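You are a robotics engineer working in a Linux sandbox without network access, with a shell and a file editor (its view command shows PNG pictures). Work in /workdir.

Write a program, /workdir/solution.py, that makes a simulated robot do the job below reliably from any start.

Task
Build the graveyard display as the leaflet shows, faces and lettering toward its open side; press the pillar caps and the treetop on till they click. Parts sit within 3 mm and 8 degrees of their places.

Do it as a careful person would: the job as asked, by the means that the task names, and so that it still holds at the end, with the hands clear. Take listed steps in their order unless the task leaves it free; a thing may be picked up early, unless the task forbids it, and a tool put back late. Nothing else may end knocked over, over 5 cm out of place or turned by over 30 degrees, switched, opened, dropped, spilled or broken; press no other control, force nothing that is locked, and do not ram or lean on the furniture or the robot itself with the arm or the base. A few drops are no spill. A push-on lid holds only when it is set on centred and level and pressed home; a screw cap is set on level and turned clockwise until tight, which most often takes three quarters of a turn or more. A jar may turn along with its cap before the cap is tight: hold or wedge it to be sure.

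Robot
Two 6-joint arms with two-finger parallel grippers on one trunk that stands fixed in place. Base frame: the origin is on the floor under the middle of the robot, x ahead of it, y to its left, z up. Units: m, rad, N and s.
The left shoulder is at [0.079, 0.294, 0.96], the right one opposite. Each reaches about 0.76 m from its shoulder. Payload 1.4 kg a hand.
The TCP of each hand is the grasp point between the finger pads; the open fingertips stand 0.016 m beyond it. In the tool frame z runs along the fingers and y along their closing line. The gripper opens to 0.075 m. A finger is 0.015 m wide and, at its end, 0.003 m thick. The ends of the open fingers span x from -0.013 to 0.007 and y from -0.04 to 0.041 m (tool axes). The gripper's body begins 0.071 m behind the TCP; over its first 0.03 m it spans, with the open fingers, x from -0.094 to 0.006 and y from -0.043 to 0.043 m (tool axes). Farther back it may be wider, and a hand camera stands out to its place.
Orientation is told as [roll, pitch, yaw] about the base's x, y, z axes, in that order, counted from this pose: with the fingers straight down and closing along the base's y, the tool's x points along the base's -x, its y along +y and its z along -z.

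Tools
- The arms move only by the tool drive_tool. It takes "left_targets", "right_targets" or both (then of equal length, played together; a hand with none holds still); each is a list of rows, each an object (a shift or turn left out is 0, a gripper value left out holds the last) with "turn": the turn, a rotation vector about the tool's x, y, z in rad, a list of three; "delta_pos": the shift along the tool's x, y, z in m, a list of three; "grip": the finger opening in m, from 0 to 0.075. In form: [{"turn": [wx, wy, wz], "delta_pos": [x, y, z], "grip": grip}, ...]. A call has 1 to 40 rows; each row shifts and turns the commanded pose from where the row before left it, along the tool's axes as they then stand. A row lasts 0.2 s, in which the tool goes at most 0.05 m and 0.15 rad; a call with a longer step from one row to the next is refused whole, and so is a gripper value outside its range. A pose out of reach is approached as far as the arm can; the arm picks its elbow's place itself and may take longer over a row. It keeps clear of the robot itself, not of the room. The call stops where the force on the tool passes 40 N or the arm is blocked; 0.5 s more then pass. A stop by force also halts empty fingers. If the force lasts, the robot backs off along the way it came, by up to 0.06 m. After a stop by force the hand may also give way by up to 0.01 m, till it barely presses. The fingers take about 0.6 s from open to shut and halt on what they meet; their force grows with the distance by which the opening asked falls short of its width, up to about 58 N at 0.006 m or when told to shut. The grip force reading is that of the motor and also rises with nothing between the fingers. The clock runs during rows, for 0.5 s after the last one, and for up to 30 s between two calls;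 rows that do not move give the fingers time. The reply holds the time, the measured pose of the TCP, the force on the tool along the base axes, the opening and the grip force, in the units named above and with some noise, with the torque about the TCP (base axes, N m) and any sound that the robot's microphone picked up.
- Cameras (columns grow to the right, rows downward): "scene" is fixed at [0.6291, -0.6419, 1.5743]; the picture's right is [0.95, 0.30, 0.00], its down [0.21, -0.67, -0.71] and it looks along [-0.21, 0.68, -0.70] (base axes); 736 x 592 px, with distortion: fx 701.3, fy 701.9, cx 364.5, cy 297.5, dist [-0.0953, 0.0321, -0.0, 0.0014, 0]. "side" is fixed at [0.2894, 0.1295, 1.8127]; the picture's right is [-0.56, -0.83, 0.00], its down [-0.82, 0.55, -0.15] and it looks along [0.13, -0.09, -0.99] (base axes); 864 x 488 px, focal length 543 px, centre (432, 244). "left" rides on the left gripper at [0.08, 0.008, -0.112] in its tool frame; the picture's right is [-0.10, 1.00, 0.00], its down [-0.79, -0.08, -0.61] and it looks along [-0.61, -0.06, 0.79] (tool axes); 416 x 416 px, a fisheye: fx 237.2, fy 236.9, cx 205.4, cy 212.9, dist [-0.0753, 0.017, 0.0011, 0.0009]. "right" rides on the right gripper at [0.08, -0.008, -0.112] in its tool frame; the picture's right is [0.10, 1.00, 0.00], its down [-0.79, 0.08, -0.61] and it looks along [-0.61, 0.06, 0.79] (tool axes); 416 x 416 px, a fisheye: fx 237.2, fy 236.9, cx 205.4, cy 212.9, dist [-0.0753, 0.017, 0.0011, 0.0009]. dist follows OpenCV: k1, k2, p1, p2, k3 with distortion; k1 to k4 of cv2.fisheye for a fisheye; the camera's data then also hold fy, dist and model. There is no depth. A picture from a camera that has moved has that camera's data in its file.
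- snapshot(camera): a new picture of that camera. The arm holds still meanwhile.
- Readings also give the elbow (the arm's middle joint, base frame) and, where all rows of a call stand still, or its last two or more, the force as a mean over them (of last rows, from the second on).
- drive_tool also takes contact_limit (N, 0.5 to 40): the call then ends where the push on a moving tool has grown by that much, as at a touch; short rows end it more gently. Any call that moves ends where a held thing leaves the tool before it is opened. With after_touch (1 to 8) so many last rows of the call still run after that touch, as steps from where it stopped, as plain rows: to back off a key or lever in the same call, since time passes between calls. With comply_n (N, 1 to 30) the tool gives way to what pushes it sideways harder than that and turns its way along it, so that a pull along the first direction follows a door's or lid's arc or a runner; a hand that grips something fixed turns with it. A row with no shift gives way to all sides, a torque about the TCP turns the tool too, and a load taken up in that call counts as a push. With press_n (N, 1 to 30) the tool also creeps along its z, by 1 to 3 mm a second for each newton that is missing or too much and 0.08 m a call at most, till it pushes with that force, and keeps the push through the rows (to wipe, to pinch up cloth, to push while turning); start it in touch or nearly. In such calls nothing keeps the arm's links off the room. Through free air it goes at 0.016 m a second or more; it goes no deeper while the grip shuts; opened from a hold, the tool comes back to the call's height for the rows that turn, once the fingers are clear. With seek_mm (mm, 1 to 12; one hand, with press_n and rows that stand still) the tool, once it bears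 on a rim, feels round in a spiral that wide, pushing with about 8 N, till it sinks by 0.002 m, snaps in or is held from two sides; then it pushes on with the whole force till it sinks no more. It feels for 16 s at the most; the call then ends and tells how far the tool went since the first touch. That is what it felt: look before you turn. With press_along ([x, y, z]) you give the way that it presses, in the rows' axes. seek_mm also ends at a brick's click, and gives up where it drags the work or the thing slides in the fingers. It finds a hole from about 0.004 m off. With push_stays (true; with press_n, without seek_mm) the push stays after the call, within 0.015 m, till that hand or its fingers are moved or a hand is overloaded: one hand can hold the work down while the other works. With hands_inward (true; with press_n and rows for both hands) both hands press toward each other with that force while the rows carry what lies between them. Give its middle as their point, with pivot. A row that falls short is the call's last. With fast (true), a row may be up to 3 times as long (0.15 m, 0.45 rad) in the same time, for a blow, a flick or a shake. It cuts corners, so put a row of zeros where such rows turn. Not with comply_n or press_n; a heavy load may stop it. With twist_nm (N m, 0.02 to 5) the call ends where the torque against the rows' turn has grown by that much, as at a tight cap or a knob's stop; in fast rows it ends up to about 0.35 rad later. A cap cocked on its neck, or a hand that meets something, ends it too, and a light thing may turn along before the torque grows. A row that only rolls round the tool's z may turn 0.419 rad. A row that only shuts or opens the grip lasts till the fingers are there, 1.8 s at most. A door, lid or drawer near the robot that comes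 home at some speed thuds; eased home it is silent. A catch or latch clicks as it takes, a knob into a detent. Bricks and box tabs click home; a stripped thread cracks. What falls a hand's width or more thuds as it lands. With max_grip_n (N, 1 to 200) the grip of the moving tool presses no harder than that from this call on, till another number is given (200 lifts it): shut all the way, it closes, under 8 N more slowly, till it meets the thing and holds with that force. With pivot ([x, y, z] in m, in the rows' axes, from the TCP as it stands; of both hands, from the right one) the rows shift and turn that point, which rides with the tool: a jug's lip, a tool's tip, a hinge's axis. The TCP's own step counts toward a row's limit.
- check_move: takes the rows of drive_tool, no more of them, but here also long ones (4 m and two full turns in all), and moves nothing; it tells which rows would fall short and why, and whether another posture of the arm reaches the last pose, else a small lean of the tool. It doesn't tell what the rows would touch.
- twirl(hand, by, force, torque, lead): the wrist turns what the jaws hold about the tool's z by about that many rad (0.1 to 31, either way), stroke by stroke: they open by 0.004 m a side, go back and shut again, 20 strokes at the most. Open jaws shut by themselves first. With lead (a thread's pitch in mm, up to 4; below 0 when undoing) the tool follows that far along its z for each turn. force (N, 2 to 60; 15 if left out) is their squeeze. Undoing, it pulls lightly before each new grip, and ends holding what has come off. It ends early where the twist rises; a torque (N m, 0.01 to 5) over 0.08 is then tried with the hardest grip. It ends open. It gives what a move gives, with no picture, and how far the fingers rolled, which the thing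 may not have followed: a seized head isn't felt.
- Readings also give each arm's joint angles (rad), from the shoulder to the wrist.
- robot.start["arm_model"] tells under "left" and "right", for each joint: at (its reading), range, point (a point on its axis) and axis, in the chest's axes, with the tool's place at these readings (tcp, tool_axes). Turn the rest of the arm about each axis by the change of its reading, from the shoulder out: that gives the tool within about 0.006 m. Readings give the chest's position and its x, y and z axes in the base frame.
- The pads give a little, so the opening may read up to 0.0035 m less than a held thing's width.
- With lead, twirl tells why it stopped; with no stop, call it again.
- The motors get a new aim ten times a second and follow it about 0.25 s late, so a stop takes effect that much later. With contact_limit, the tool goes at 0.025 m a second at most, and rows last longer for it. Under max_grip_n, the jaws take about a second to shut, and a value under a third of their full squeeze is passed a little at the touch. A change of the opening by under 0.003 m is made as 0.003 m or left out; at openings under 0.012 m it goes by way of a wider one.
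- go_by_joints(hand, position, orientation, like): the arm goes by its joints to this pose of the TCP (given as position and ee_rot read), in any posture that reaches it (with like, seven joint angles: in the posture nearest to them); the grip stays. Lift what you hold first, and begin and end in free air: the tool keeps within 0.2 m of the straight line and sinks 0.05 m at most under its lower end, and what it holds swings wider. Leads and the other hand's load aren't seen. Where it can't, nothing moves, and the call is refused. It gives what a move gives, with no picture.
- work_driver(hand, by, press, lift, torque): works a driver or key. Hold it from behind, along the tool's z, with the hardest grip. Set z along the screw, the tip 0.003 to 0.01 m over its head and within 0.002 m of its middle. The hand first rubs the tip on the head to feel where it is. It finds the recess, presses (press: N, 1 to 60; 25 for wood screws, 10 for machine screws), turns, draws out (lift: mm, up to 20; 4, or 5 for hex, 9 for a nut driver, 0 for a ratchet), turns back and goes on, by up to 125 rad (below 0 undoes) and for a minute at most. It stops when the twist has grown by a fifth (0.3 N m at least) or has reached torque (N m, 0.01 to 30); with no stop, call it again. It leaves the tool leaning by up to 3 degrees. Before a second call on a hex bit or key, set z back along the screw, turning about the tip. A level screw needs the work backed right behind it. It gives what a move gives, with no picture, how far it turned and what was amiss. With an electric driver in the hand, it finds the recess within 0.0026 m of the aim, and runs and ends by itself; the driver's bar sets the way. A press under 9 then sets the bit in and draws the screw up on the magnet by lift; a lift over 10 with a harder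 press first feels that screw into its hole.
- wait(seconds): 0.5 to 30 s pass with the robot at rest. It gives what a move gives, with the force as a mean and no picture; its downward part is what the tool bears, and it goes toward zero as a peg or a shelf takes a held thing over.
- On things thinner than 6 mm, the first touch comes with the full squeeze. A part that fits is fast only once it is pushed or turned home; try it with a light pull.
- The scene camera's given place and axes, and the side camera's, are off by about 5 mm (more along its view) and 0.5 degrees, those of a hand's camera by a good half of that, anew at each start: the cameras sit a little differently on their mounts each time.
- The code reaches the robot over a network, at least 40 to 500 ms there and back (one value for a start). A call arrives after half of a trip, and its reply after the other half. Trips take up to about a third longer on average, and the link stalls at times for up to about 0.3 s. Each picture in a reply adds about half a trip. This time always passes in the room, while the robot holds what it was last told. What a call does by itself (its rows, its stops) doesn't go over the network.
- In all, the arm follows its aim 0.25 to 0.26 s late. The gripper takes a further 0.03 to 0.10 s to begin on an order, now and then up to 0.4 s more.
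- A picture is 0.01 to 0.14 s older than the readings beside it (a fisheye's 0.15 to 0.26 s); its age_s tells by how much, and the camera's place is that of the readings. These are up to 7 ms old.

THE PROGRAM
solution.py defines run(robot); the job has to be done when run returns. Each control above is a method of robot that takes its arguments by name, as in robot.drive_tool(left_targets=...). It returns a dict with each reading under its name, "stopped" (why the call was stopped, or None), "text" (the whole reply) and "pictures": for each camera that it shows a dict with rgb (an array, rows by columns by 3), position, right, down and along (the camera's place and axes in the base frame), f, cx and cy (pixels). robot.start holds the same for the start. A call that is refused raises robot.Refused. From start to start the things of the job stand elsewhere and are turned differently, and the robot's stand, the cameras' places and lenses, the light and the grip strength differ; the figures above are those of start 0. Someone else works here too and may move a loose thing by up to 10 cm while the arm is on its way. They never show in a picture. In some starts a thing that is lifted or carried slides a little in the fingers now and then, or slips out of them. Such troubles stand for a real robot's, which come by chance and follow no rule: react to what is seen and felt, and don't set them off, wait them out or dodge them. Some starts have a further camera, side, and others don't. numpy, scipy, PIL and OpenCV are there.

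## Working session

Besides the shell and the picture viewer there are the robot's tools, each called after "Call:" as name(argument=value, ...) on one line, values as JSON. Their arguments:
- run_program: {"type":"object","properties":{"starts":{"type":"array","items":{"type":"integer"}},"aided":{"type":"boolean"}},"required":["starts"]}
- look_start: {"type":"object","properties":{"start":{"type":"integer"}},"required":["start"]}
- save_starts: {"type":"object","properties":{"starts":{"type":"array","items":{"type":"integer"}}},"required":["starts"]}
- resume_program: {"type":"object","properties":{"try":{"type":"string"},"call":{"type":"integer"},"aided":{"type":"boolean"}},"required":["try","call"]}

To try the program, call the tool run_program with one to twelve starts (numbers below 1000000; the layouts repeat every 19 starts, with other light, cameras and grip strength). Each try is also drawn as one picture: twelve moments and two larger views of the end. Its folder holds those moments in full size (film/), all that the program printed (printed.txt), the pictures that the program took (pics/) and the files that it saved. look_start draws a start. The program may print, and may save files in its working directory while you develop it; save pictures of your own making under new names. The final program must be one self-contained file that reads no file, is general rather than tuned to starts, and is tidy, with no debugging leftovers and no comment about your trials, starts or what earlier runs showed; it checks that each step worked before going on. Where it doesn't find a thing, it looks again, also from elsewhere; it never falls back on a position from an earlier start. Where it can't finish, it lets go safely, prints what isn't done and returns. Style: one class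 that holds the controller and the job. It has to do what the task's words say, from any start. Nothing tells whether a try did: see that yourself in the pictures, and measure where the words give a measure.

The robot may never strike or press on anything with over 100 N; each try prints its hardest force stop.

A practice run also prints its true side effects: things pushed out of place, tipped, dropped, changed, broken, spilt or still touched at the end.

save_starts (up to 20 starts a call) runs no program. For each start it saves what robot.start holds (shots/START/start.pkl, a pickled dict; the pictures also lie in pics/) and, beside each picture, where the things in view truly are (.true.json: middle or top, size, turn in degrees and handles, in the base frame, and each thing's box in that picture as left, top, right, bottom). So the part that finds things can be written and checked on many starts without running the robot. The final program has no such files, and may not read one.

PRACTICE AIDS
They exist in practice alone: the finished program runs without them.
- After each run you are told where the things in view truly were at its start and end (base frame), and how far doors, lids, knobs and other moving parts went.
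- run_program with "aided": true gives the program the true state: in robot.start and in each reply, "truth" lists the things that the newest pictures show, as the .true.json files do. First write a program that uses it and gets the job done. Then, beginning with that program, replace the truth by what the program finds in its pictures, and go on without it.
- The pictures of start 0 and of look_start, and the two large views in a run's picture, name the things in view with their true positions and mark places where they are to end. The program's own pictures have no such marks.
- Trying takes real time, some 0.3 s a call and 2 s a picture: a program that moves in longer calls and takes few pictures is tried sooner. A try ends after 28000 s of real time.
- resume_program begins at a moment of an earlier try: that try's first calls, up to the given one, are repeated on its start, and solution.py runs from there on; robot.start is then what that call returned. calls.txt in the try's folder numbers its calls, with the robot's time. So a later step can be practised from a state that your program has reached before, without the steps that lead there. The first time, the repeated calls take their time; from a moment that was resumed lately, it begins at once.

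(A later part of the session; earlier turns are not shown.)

View /workdir/tmp/a.png

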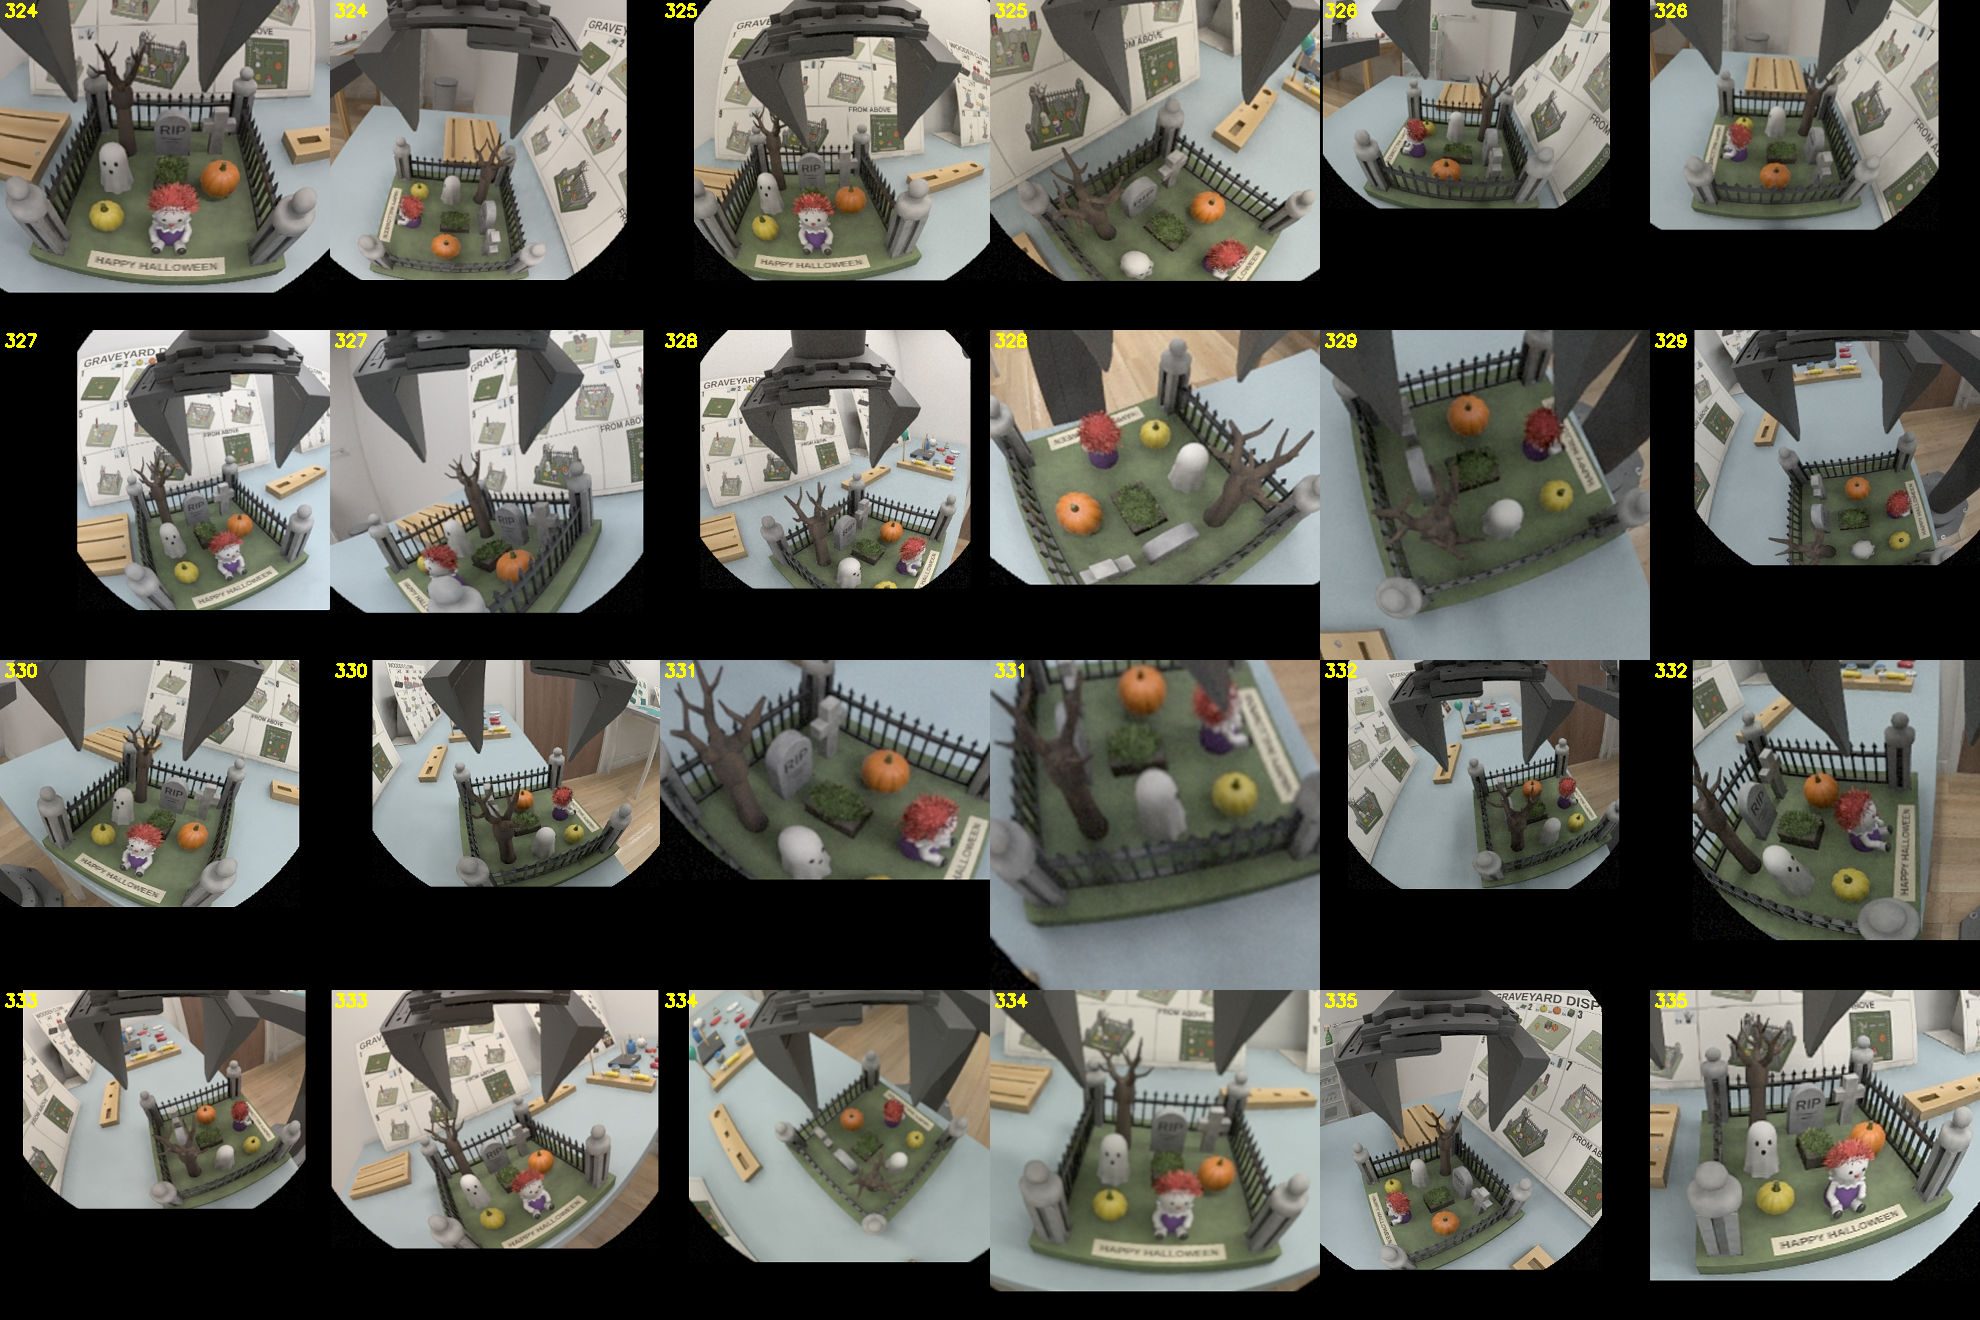

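```bash
cd /workdir && cat tools/final.py && python tools/final.py tmp/final.py && wc tmp/final.py && python -m pyflakes tmp/final.py; ls src
```

```text
import glob,re,ast,subprocess,sys
s=open('/workdir/src/_head.txt').read()+''.join(open(f).read() for f in sorted(glob.glob('/workdir/src/[a-z]_*.py')))
s=s.replace("""
    def note(self, *what):
        pass
""","").replace('from collections import Counter\n','')
s=re.sub(r'\n *self\.note\(.*','',s)
ast.parse(s); out=sys.argv[1] if len(sys.argv)>1 else '/workdir/solution.py'
open(out,'w').write(s); subprocess.run([sys.executable,'-m','pyflakes',out]); print(s.count('\n'),'lines; longest',max(map(len,s.split('\n'))))
3075 lines; longest 144
  3075  20775 173578 tmp/final.py
_head.txt
a_geometry.py
b_shapes.py
b_things.py
c_vision.py
c_vision2.py
d_arms.py
d_grasps.py
e_core.py
f_find.py
g_plan.py
h_handle.py
i_job.py
z_run.py
python3.13: No module named pyflakes
python3.13: No module named pyflakes
```

```bash
cd /workdir && sed -n 1,520p tmp/final.py
```

```text
"""Builds the graveyard display with a two-armed robot.

The hand cameras find the parts by comparing their pictures with drawn models. One filter estimates the parts' poses together
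with the arms' flaws. Each step is planned from what is known then, and checked by sight or by its click before the next.
"""

from itertools import islice, product
from types import SimpleNamespace as Record

import cv2
import numpy as np
from scipy.linalg import block_diag
from scipy.ndimage import maximum_filter
from scipy.sparse.csgraph import shortest_path
from scipy.spatial import ConvexHull
from scipy.spatial.transform import Rotation

cv2.setNumThreads(1)
MM = 0.001
DEG = np.pi / 180
UNITS = np.array([MM, MM, MM, DEG, DEG, DEG])
UP = np.array([0.0, 0.0, 1.0])


# ---------------------------------------------------------------- rigid motions

def turn(vector):
    return cv2.Rodrigues(np.asarray(vector, float))[0]


def turn_vector(matrix):
    return Rotation.from_matrix(matrix).as_rotvec()


def rot_x(a):
    c, s = np.cos(a), np.sin(a)
    return np.array([[1, 0, 0], [0, c, -s], [0, s, c]])


def rot_y(a):
    c, s = np.cos(a), np.sin(a)
    return np.array([[c, 0, s], [0, 1, 0], [-s, 0, c]])


def rot_z(a):
    c, s = np.cos(a), np.sin(a)
    return np.array([[c, -s, 0], [s, c, 0], [0, 0, 1]])


def pose(position=(0, 0, 0), rotation=None):
    out = np.eye(4)
    out[:3, 3] = position
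    if rotation is not None:
        out[:3, :3] = rotation
    return out


def inverse(a):
    return pose(-a[:3, :3].T @ a[:3, 3], a[:3, :3].T)


def apply(a, points):
    return np.asarray(points) @ a[:3, :3].T + a[:3, 3]


def nudged(a, step):
    """The pose shifted by step[:3] and turned about its own origin by step[3:], in outer axes."""
    return pose(a[:3, 3] + step[:3], turn(step[3:]) @ a[:3, :3])


def difference(a, b):
    """The step that nudges b into a."""
    return np.r_[a[:3, 3] - b[:3, 3], turn_vector(a[:3, :3] @ b[:3, :3].T)]


def shifted(a, shift):
    return pose(a[:3, 3] + shift, a[:3, :3])


def turned_about(a, point, vector):
    rotation = turn(vector)
    return pose(point + rotation @ (a[:3, 3] - point), rotation @ a[:3, :3])


def least_turn(start, end):
    """The rotation vector that takes one direction to another."""
    axis = np.cross(start, end)
    return np.arctan2(norm(axis), np.dot(start, end)) * (axis / norm(axis) if norm(axis) > 1e-9 else np.array([1.0, 0, 0]))


def skew(v):
    return np.array([[0, -v[2], v[1]], [v[2], 0, -v[0]], [-v[1], v[0], 0]])


def norm(v):
    return float(np.linalg.norm(v))


def wrap(angle, period=2 * np.pi):
    return (angle + period / 2) % period - period / 2


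def yaw_of(a):
    return np.arctan2(a[1, 0] - a[0, 1], a[0, 0] + a[1, 1])


def lean_of(a):
    return np.arccos(np.clip(a[2, 2], -1, 1))


# ---------------------------------------------------------------- models (sizes in mm)

# Tones of the paints, less the table's: logarithms of brightness, of red over green and of blue over green.
PAINTS = {
    "table": (0, 0, 0), "grass": (-0.56, -0.025, -0.435), "bare": (-0.6, 0.28, -0.35), "peg": (-0.1, 0.26, -0.36),
    "label": (0.32, 0.16, -0.21), "text": (-0.1, 0.17, -0.21), "stone": (-0.3, 0.105, -0.045),
    "groove": (-0.9, 0.1, -0.045), "ink": (-1.1, 0.12, -0.06), "writing": (-0.6, 0.1, -0.045),
    "iron": (-1.25, 0.13, -0.09), "bark": (-1.15, 0.27, -0.19), "soil": (-1.25, 0.18, -0.2),
    "moss": (-1.15, -0.085, -0.66), "orange": (-0.2, 0.78, -0.87), "yellow": (0.05, 0.24, -1.08),
    "stalk": (-0.9, 0.15, -0.62), "white": (0.25, 0.115, -0.06), "hair": (-0.8, 1.12, -0.14),
    "dress": (-0.95, 0.52, 0.67), "wood": (-0.05, 0.31, -0.38), "hand": (-1.15, 0.13, -0.08),
    "paper": (0.35, 0.13, -0.09), "other": (0, 0.13, -0.09),
}
PAINT_TONES = np.array(list(PAINTS.values()), np.float32)
CLUTTER = list(PAINTS).index("paper")


def solid(points, paint, holes=()):
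    """The convex hull of points, less the solids in holes."""
    points = np.asarray(points, float) * MM
    hull = ConvexHull(points)
    planes = hull.equations[np.sort(np.unique(np.round(hull.equations, 5), axis=0, return_index=True)[1])]
    corners = points[hull.vertices]
    outline = corners
    if np.ptp(points, axis=0).max() > 40 * MM and len(corners) <= 16:
        outline = np.concatenate([(corners[:, None] * k + corners * (1 - k)).reshape(-1, 3) for k in (0.25, 0.5)])
    return Record(normals=planes[:, :3], offsets=-planes[:, 3], corners=corners, outline=outline,
                  triangles=points[hull.simplices], paint=list(PAINTS).index(paint), holes=holes)


def moved(solids, place):
    out = []
    for part in solids:
        normals = part.normals @ place[:3, :3].T
        out.append(Record(normals=normals, offsets=part.offsets + normals @ place[:3, 3],
                          corners=apply(place, part.corners), outline=apply(place, part.outline),
                          triangles=apply(place, part.triangles), paint=part.paint,
                          holes=moved(part.holes, place)))
    return out


def block(x, y, width, depth, low, high):
    return [(x + i * width / 2, y + j * depth / 2, z) for i in (-1, 1) for j in (-1, 1) for z in (low, high)]


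def lathe(profile, x=0.0, y=0.0, sides=20):
    """Points of a body of revolution about z, from (radius, height) pairs."""
    angles = (np.arange(sides) + 0.5) * 2 * np.pi / sides
    grow = 2 / (1 + np.cos(np.pi / sides))
    return [(x + grow * r * np.cos(a), y + grow * r * np.sin(a), z) for r, z in profile for a in angles]


def egg(centre, radii, sides=12):
    rings = (np.arange(sides // 2) + 0.5) * 2 * np.pi / sides
    return np.array(lathe(zip(np.sin(rings), np.cos(rings)), sides=sides)) * np.multiply(radii, 1.02) + centre


def limb(start, end, start_radius, end_radius, sides=8):
    axis = np.subtract(end, start)
    onto = Rotation.align_vectors([axis], [UP])[0].as_matrix()
    profile = [(0.6 * start_radius, -0.6 * start_radius), (start_radius, 0), (end_radius, norm(axis)),
               (0.6 * end_radius, norm(axis) + 0.6 * end_radius)]
    return np.array(lathe(profile, sides=sides)) @ onto.T + start


def model(solids):
    """Solids gathered into one shape, with tables over all their faces."""
    solids, normals, paints = moved(solids, np.eye(4)), [], []
    for part in solids:
        for piece, sign in [(part, 1)] + [(hole, -1) for hole in part.holes]:
            piece.first = len(paints)
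            normals.append(sign * piece.normals)
            paints += [piece.paint] * len(piece.normals)
    corners = np.concatenate([part.corners for part in solids])
    low, high = corners.min(0), corners.max(0)
    steps = np.linspace(0, 1, 5 if norm(high - low) > 0.1 else 2)
    frame = low + (high - low) * np.stack(np.meshgrid(steps, steps, steps), -1).reshape(-1, 3)
    return Record(solids=solids, normals=np.concatenate(normals), paints=np.array(paints), low=low, high=high,
                  frame=frame, corners=corners, radius=norm(high - low) / 2, middle=(low + high) / 2)


def thinned(points, spacing):
    return points[np.unique(np.round(points / spacing), axis=0, return_index=True)[1]]


def skin(shape, spacing):
    """Points all over the outside of a shape."""
    points = [shape.corners]
    for triangle in np.concatenate([part.triangles for part in shape.solids]):
        count = int(np.ptp(triangle, axis=0).max() / (0.7 * spacing)) + 1
        if count > 1:
            i, j = np.triu_indices(count + 1)
            points.append(np.stack([i, j - i, count - j], 1) @ triangle / count)
    return thinned(np.concatenate(points), spacing)


def dotted(shape, count):
    """Dots spread evenly over the outside of a shape, each with its paint and its patch's area as a normal."""
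    triangles = np.concatenate([part.triangles for part in shape.solids])
    owners = np.repeat(np.arange(len(shape.solids)), [len(part.triangles) for part in shape.solids])
    normals = np.cross(triangles[:, 1] - triangles[:, 0], triangles[:, 2] - triangles[:, 0]) / 2
    areas = np.linalg.norm(normals, axis=1)
    chosen = np.searchsorted(np.cumsum(areas), (np.arange(count) + 0.5) / count * areas.sum())
    a, b = np.outer([0.7549, 0.5698], np.arange(count) + 0.5) % 1
    points = np.einsum("kn,nkj->nj", [1 - np.sqrt(a), np.sqrt(a) * b, np.sqrt(a) * (1 - b)], triangles[chosen])
    normals, owners = normals[chosen] / areas[chosen, None], owners[chosen]
    middles = np.array([part.corners.mean(0) for part in shape.solids])
    normals *= np.sign(np.sum(normals * (points - middles[owners]), 1))[:, None]
    paints = np.array([part.paint for part in shape.solids])[owners]
    for hole in [hole for part in shape.solids for hole in part.holes]:
        paints[depth_outside([hole], points) < 0] = hole.paint
    kept = depth_outside(shape.solids, points + 1e-5 * normals) > 0
    return Record(points=points[kept].T.astype(np.float32), paints=paints[kept], middle=shape.middle,
                  normals=(normals[kept].T * areas.sum() / count).astype(np.float32))


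def depth_outside(solids, points):
    """How far each point lies outside the nearest of the solids (a little less near their edges)."""
    return np.min([(part.normals @ points.T - part.offsets[:, None]).max(0) for part in solids], 0)


PEGS = np.array([(-38, -2), (-36, -42), (6, -46), (42, -6)])


def plinth_shape():
    pockets = [block(i * 68, j * 68, 18.8, 18.8, 4, 18) for i in (-1, 1) for j in (-1, 1)]
    pockets += [block(4, 38, 31, 10.8, 4, 18), block(42, 38, 13, 8.8, 4, 18), block(4, 4, 25.2, 33.2, 4, 18),
                lathe([(8.5, 4), (8.5, 18)], -36, 36)]
    return model([solid(block(0, 0, 168, 168, 0, 16), "grass", [solid(pocket, "bare") for pocket in pockets]),
                  solid(block(0, -74, 84.3, 13.3, 15, 16.3), "label"), solid(block(0, -74, 77, 5.5, 15, 16.35), "text")]
                 + [solid(lathe([(2.7, 15), (2.7, 25.2), (2, 27)], x, y, 12), "peg") for x, y in PEGS])


def pillar_shape():
    grooves = [solid(block(s * 10.1, 0, 10, 5.2, 11.8, 70), "groove") for s in (-1, 1)]
    grooves += [solid(block(0, s * 10.1, 5.2, 10, 11.8, 70), "groove") for s in (-1, 1)]
    return model([solid(block(0, 0, 18, 18, 0, 10.6), "stone"),
                  solid(block(0, 0, 17.7, 17.7, 9.6, 57.2), "stone", grooves),
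                  solid(lathe([(4.3, 56), (4.3, 61.3), (1.9, 64.3)], sides=10), "stone")])


def cap_shape():
    return model([solid(lathe([(11.5, 0), (11.7, 5), (11.3, 7.4), (3, 8.8)], sides=16), "stone",
                        [solid(lathe([(4.2, -3), (4.2, 7)], sides=10), "groove")]),
                  solid(egg((0, 0, 16), (6.65, 6.65, 6.5)), "stone")])


def headstone_shape():
    outline = [(15 * np.cos(a), 39.7 + 14.9 * np.sin(a)) for a in np.linspace(0, np.pi, 9)] + [(15, 0), (-15, 0)]
    return model([solid([(x, y, z) for x, z in outline for y in (-5, 5)], "stone"),
                  solid(block(0, -5, 21, 0.2, 37.3, 44.4), "writing")])


def cross_shape():
    return model([solid(block(0, 0, 12, 8, 0, 57.5), "stone"), solid(block(0, 0, 28, 8, 37, 46), "stone")])


def trunk_shape():
    return model([solid(lathe([(7.6, 0), (7.6, 13.6), (6, 61.4)], sides=14), "bark"),
                  solid(lathe([(2.8, 60), (2.8, 68.3), (0.8, 71)], sides=10), "bark")])


def treetop_shape():
    boughs = [[(-3.7, 1.2, 13.5), (-9.6, 7.8, 28.4), (-9.8, 10.3, 33.9), (-16.3, 12, 47.2)],
              [(5.9, 4.1, 16.9), (11.4, 6.1, 26.4), (15.5, 6.4, 35.1), (20.3, 10.3, 42.7)],
              [(0.6, -3.9, 15.7), (1.4, -9.7, 23.1), (-1.4, -12.9, 33.5), (0.5, -19.4, 41.5)]]
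    twigs = [[(-10.5, 5.4, 25.8), (-17.3, 2.4, 28.9), (-21.9, 1, 35.7)], [(-10, 9, 32.6), (-4.8, 10.2, 38.4), (0.7, 12, 47.8)],
             [(14.8, 5, 31.9), (11.5, 0, 39.9), (11.4, -3.3, 47.8)], [(-1.5, -11.9, 35), (-3.7, -8.6, 39), (-7.1, -5, 48.4)],
             [(0.1, -9.5, 24.7), (8.7, -15.7, 28.7), (12.5, -19, 35.3)]]
    solids = [solid(lathe([(8.2, 0), (8.5, 3.5), (8.4, 12.3), (3.6, 20.6)], sides=14), "bark",
                    [solid(lathe([(3.8, -3), (3.8, 10)], sides=10), "soil")])]
    for lines, radii in ((boughs, (3.2, 2.7, 1.95, 0.95)), (twigs, (1.6, 1.2, 0.55))):
        solids += [solid(limb(line[i], line[i + 1], radii[i], radii[i + 1], 6), "bark")
                   for line in lines for i in range(len(line) - 1)]
    return model(solids)


def mound_shape():
    moss = np.array(lathe([(1, 20.5), (1, 24), (0.71, 26.5)], sides=12)) * (12, 16.1, 1)
    return model([solid(block(0, 0, 23.8, 32, 0, 21.5), "soil"), solid(moss, "moss")])


def pumpkin_shape(paint, radii, height, top):
    profile = zip(radii, np.array([0, 0.13, 0.36, 0.6, 0.85, 1]) * height)
    return model([solid(lathe(profile, sides=14), paint),
                  solid(lathe([(2.6, height - 2), (1.6, top)], sides=6), "stalk")])


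def ghost_shape():
    sheet = solid(lathe([(11.8, 0), (9.7, 27), (8.8, 33), (6.5, 37), (3.5, 39)], sides=16), "white")
    eyes = [solid(egg((s * 3.85, -8.3, 28.9), (1.7, 1.2, 2.2), 6), "ink") for s in (-1, 1)]
    return model([sheet, solid(egg((0, -9.5, 21.9), (1.8, 1.2, 2.5), 6), "ink")] + eyes)


def doll_shape():
    solids = [solid(lathe([(11, 0), (11.5, 3), (10.4, 11), (7.3, 20.5)], sides=14), "dress"),
              solid(egg((0, -0.2, 32.1), (10.5, 10.5, 10.5)), "white"),
              solid(egg((0, 0, 0), (13.3, 12.8, 9.1)) @ rot_x(-0.75).T + (0, 4.5, 35.9), "hair"),
              solid(lathe([(10.5, 21), (9.5, 24)], sides=10), "white"),
              solid(egg((0, -10.6, 32.9), (1.5, 1, 1.3), 6), "hair")]
    for s in (-1, 1):
        solids += [solid(limb((s * 9.6, -1.4, 17.7), (s * 10.5, -7.4, 9.4), 2.3, 2.3, 6), "white"),
                   solid(limb((s * 5.8, -6, 4.2), (s * 7.9, -16, 3.9), 3.1, 3.1, 6), "white"),
                   solid(egg((s * 8, -17, 4.6), (3.1, 2.6, 4.6), 6), "ink"),
                   solid(egg((s * 3.9, -9, 35.3), (1.3, 1, 1.3), 6), "ink")]
    return model(solids)


def fence_shape():
    solids = [solid(block(s * 59.7, 0, 5.6, 3.6, 0, 44), "iron") for s in (-1, 1)]
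    solids += [solid(block(0, 0, 123, 4, low, high), "iron") for low, high in ((4, 8), (30, 33.3))]
    for x in np.arange(-5, 6) * 9.83:
        solids += [solid(block(x, 0, 1.9, 1.9, 4, 39.2), "iron"),
                   solid(block(x, 0, 3.9, 1.9, 39, 39.2) + [(x, 0, 44)], "iron")]
    return model(solids)


def rack_shape():
    slots = [solid(block(0, k * 38.2, 128, 5.6, 4, 30), "bare") for k in (-1, 0, 1)]
    return model([solid(block(0, 0, 142.6, 107.4, 0, 14.6), "wood", slots)])


def stand_shape():
    slots = [block(-51.9, 0, 31.4, 11, 4, 30), block(7.5, 0, 14, 9, 4, 30), lathe([(8.7, 4), (8.7, 30)], 61.8, 0, 14)]
    return model([solid(block(0, 0, 156, 40, 0, 13), "wood", [solid(slot, "bare") for slot in slots])])


def leaflet_shape(x=0.0, y=0.0):
    """A leaning card on its easel, from the middle of its foot."""
    card = [(x + i * 210, y + j + 99 * k, 280 * k) for i in (-1, 1) for j in (0, 3) for k in (0, 1)]
    return model([solid(card, "paper"), solid(block(x, y + 68, 420, 130, 0, 3) + card[1::2], "other")])


def bench_shape():
    """The table, the wall and the other kit, from the middle of the fence rack."""
    return model([solid(block(500, -2, 1250, 500, -30, 0), "table"), solid(block(500, 455, 2400, 400, -100, 900), "other"),
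                  solid(block(533.5, -102.5, 47, 195, 0, 14), "wood"), solid(block(533, -125, 22, 130, 14, 32), "other"),
                  solid(lathe([(4, 14), (4, 95)], 533, -18, 6), "wood"), solid(egg((533, -18, 106), (19, 19, 23), 8), "other"),
                  solid(block(840, -95, 520, 270, 0, 35), "other"), solid(block(840, -40, 400, 110, 0, 90), "other")]
                 + leaflet_shape(740, 110).solids)


def hand_shape(side, gap):
    """The two fingers and their slides, in the tool's frame."""
    def section(z, outer, far, inner):
        return [(x, y, z) for x in (6.3, far) for y in (inner, outer)]

    def slab(x0, x1, y0, y1, z0, z1):
        return [(x, y, z) for x in (x0, x1) for y in (y0, y1) for z in (z0, z1)]

    def finger(points, s):
        return solid([(x, side * s * (gap / MM / 2 + y), z) for x, y, z in points], "hand")

    solids = []
    knuckle = section(-4.3, 5.3, -20.9, 0.6)
    for s, upper in ((1, section(-51.3, 24, -59.5, 3.2) + section(-70.7, 24.5, -75.5, 4.2)),
                     (-1, section(-55.1, 25.8, -62.6, 3.4) + section(-62.7, 25.3, -68.9, 3.8))):
        solids += [finger(section(15.5, 2.75, -4.8, 0.4) + section(9.3, 4.5, -10.9, 0.5) + knuckle, s),
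                   finger(knuckle + upper, s)]
    return model(solids + [finger(slab(7, -12, -34.6, 5, -64.5, -70.7), 1), finger(slab(7, -12, -34.6, -6, -70.7, -78), 1),
                           finger(slab(-80, 0, 4, 24.5, -70.7, -66.7), 1)])


PALM = model([solid(block(-40, 0, 96, 92, -99, -73), "hand"), solid(lathe([(33, -95), (33, -170)], -44, 0, 12), "hand")])


BEAM = model([solid(block(60, 0, 270, 900, 815, 900), "hand"), solid(lathe([(45, 900), (45, 1900)], 10, 0, 8), "hand")])
BENCH = bench_shape()
FURNITURE = model(bench_shape().solids[1:])
OPEN_TABLE = model([solid(block(700, 0, 1000, 2000, 710, 740), "table")])
TABLE = 0.74
ROUND = 24
X, Y, Z = np.eye(3)


def make_kind(name, shape, turns, pinches=(), rests=(), rights=0, bulk=None, rough=0.2, vivid=1.0, face=(), tips=()):
    """turns: in how many yaws it looks the same. pinches: middle, yaw of the closing line (None for any) and width.

    rests: what points up when it lies on the table. rights: from what lean, in degrees, it falls upright.
    rough: by how many mm the model is off. vivid: how well its paints stand out from the table.
    face: marks that tell its front, as dark spots, plain spots beside them, their normal and their contrast.
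    tips: pinches at its very top, for the pads' lower edges when the arm is stretched out level."""
    rests = [np.array(up) / norm(up) for up in (Z, *rests)]
    return Record(name=name, shape=shape, turns=turns, pinches=pinches, rights=rights, bulk=bulk or shape, grasps=None,
                  rough=rough * MM, vivid=vivid, face=face, tips=tips, rests=rests, usual=rests[name == "treetop"],
                  points=skin(bulk or shape, 0.006),
                  dots=dotted(shape, 240 if shape.radius < 0.06 else 900))


def upright_pinches(heights, yaw, width):
    return [((0, 0, z), yaw, width) for z in heights]


KINDS = {kind.name: kind for kind in [
    make_kind("plinth", plinth_shape(), 1, [((*(a + b) / 2, 24), np.arctan2(*(b - a)[::-1]) / DEG, norm(b - a) + 5.4)
                                            for a, b in zip(PEGS, PEGS[1:])], rough=0.08),
    make_kind("rack", rack_shape(), 2), make_kind("stand", stand_shape(), 1), make_kind("leaflet", leaflet_shape(), 1),
    make_kind("yellow pumpkin", pumpkin_shape("yellow", (7.5, 9.8, 11.3, 11.2, 9.2, 5), 18.3, 23.6), ROUND,
              upright_pinches([8], None, 23), [X, (1, 0, -1)], 20, rough=0.4),
    make_kind("orange pumpkin", pumpkin_shape("orange", (8, 12.3, 14.7, 14.6, 12, 5), 23.5, 28.8), ROUND,
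              upright_pinches([11], None, 30), [X, (1, 0, -1)], 20, rough=0.4),
    make_kind("mound", mound_shape(), 2, upright_pinches([10, 19.5], 0, 24) + upright_pinches([10, 19.5], 90, 32),
              [X, Y, -Z], 20, rough=0.3),
    make_kind("cross", cross_shape(), 2, upright_pinches([26, 41, 51], 90, 8) + upright_pinches([26, 53], 0, 12)
              + [((0, y, 41.5), 0, 28) for y in (0, -3, 3)], [Y], tips=[((0, 0, 53.5), 0, 12), ((0, 0, 53.5), 90, 8)]),
    make_kind("headstone", headstone_shape(), 1, upright_pinches([28, 42], 90, 10) + upright_pinches([22], 0, 30)
              + [((0, y, 34), 0, 30) for y in (0, -3, 3)],
              [X, -X, Y, -Y], face=[([(x, -5, z) for x in np.arange(-9, 10, 1.5) for z in (38.5, 41, 43.5)],
                                     [(x, -5, z) for x in np.arange(-8, 9, 2) for z in (21, 24, 47.5)], -Y, 0.16)]),
    make_kind("doll", doll_shape(), 1, upright_pinches([15.5], None, 22), [X, -X, -Y, (0, 1, 0.2)],
              bulk=model([solid(lathe([(11.5, 0), (11.5, 20), (10, 38), (5, 45)], sides=16), "dress"),
                          solid(block(0, -10, 21, 16, 0, 7), "white")]), rough=0.5, vivid=0.5),
    make_kind("ghost", ghost_shape(), 1, upright_pinches([12, 20], None, 22), [X, -X, Y, -Y], rough=0.4,
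              face=[([(x, y, z)], [(0.9 * x, 0.9 * y, z + 4.5), (x, y, z - 4.5), (x - 3.8, y + 1, z), (x + 3.8, y + 1, z)],
                     np.array([x, y, 2]) / norm([x, y, 2]), 0.6)
                    for x, y, z in ((-3.85, -8.9, 28.9), (3.85, -8.9, 28.9), (0, -10.3, 21.9))]),
    make_kind("trunk", trunk_shape(), ROUND, upright_pinches([26, 40, 54], None, 14), [X],
              tips=[((0, 0, 57.5), None, 12.3), ((0, 0, 65.7), None, 5.6)]),
    make_kind("pillar", pillar_shape(), 4, upright_pinches([24, 37, 49], 0, 18), [X],
              tips=[((0, 0, 53.5), 0, 18), ((0, 0, 53.5), 45, 25)]),
    make_kind("fence", fence_shape(), 2, [((x, 0, 39), 90, 4) for x in (0, -30, 30)], [Y],
              bulk=model([solid(block(0, 0, 125, 4, 0, 44), "iron")]), rough=0.12),
    make_kind("cap", cap_shape(), ROUND, upright_pinches([7], None, 23.4), [X, (0.9, 0, -0.42)], 30),
    make_kind("treetop", treetop_shape(), 1, upright_pinches([6], None, 17),
              [(-0.06, -0.99, 0.1), (0.89, 0.44, 0.1), (-0.8, 0.6, 0.1)], rough=0.4)]}


def make_seat(name, kind, x, y, z, depth, yaw=0, on=(), base="plinth"):
    """A place for a part on a base: how deep the part goes in, and the seats whose parts carry it."""
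    return Record(name=name, kind=KINDS[kind], place=pose(np.array([x, y, z]) * MM, rot_z(yaw * DEG)),
                  depth=depth * MM, on=on, base=base, clicks=kind in ("cap", "treetop"))


CORNERS = {"back left": (-68, 68), "back right": (68, 68), "front left": (-68, -68), "front right": (68, -68)}
SEATS = [make_seat(kind, kind, x, y, z, 12 if z == 4 else 11) for kind, x, y, z in (
    ("yellow pumpkin", -36, -42, 16), ("orange pumpkin", 42, -6, 16), ("mound", 4, 4, 4), ("cross", 42, 38, 4),
    ("headstone", 4, 38, 4), ("doll", 6, -46, 16), ("ghost", -38, -2, 16), ("trunk", -36, 36, 4))]
SEATS += [make_seat(corner + " pillar", "pillar", x, y, 4, 12) for corner, (x, y) in CORNERS.items()]
SEATS += [make_seat("back fence", "fence", 0, 68, 16, 45.5, 0, ("back left pillar", "back right pillar")),
          make_seat("left fence", "fence", -68, 0, 16, 45.5, 90, ("front left pillar", "back left pillar")),
          make_seat("right fence", "fence", 68, 0, 16, 45.5, 90, ("front right pillar", "back right pillar"))]
SEATS += [make_seat(corner + " cap", "cap", x, y, 61.5, 7.2, 0, (corner + " pillar",)) for corner, (x, y) in CORNERS.items()]
SEATS += [make_seat("treetop", "treetop", -36, 36, 65.4, 9.6, 0, ("trunk",))]

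SLOTS = [make_seat(f"slot {k + 2}", "fence", 0, k * 38.2, 4, 10.6, base="rack") for k in (-1, 0, 1)]
SLOTS += [make_seat(kind + " slot", kind, x, 0, 4, 9, base="stand") for kind, x in (("headstone", -51.9), ("cross", 7.5), ("trunk", 61.8))]

SEAT_DOUBT = np.array([1, 1, 1.5, 2.5, 2.5, 4])
FENCE_DOUBT = np.array([0.3, 0.3, 3, 0.5, 0.5, 0.3])
RACK_PLAY = np.array([1.5, 0.5, 0, 2, 0, 0.2])
STAND_ON_BENCH = pose((0.3885, 0.003, 0))
LANDMARKS = dotted(model([solid(block(215, -85, 680, 330, -1, 0), "table"), BENCH.solids[2]] + KINDS["rack"].shape.solids
                         + moved(KINDS["stand"].shape.solids, STAND_ON_BENCH)), 2400)
LEAFLET_FOOT = dotted(model([solid([(i * 210, j + 35 * k, 99 * k) for i in (-1, 1) for j in (0, 1) for k in (0, 1)], "paper")]), 1500)
# ---------------------------------------------------------------- cameras

SUBPIXELS = np.array([[0.125, -0.375], [0.375, 0.125], [-0.125, 0.375], [-0.375, -0.125]])
LUMA = np.array([0.299, 0.587, 0.114], np.float32)
HUE_BLUR = 1.15
STRESS_HUE = (2.2 * np.eye(3) - 1.2 * LUMA).astype(np.float32)


def project(lens, x, y, z):
    """Columns and rows of points given in the frame of a fisheye camera."""
    k = lens.dist
    radius = np.sqrt(x * x + y * y) + 1e-12
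    angle = np.minimum(np.arctan2(radius, z), 1.7)
    a2 = angle * angle
    scale = angle * (1 + a2 * (k[0] + a2 * (k[1] + a2 * (k[2] + a2 * k[3])))) / radius
    return lens.fx * x * scale + lens.cx, lens.fy * y * scale + lens.cy


def to_pixels(lens, points):
    return np.stack(project(lens, *np.moveaxis(points, -1, 0)), -1)


def to_rays(lens, pixels):
    """Unit rays, in the camera's frame, through pixels."""
    x, y = (pixels[..., 0] - lens.cx) / lens.fx, (pixels[..., 1] - lens.cy) / lens.fy
    k = lens.dist
    radius = np.hypot(x, y) + 1e-12
    angle = radius
    for _ in range(8):
        a2 = angle * angle
        angle = radius / (1 + a2 * (k[0] + a2 * (k[1] + a2 * (k[2] + a2 * k[3]))))
    return np.stack([np.sin(angle) * x / radius, np.sin(angle) * y / radius, np.cos(angle)], -1)


def make_lens(picture):
    height, width = picture["rgb"].shape[:2]
    lens = Record(fx=float(picture["f"]), fy=float(picture["fy"]), cx=float(picture["cx"]) - 0.5,
                  cy=float(picture["cy"]) - 0.5, dist=[float(k) for k in picture["dist"]], width=width, height=height,
                  blur=0.6)
    grid = np.stack(np.meshgrid(np.arange(width), np.arange(height)), -1)
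    lens.centre_rays = to_rays(lens, grid).astype(np.float32)
    lens.rays = np.empty((3, 4, height, width), np.float32)
    for i, offset in enumerate(SUBPIXELS):
        lens.rays[:, i] = np.moveaxis(to_rays(lens, grid + offset), -1, 0)
    along_u, along_v = np.gradient(lens.centre_rays, axis=1), np.gradient(lens.centre_rays, axis=0)
    area = np.sum(np.cross(along_u, along_v) * lens.centre_rays, -1, keepdims=True)
    lens.du = np.cross(along_v, lens.centre_rays) / area
    lens.dv = np.cross(lens.centre_rays, along_u) / area
    lens.usable = np.hypot(grid[..., 0] - lens.cx, grid[..., 1] - lens.cy) < 0.555 * width
    return lens


def given_pose(picture):
    u, _, vt = np.linalg.svd(np.array([picture["right"], picture["down"], picture["along"]], float).T)
    return pose(picture["position"], u @ vt)
```

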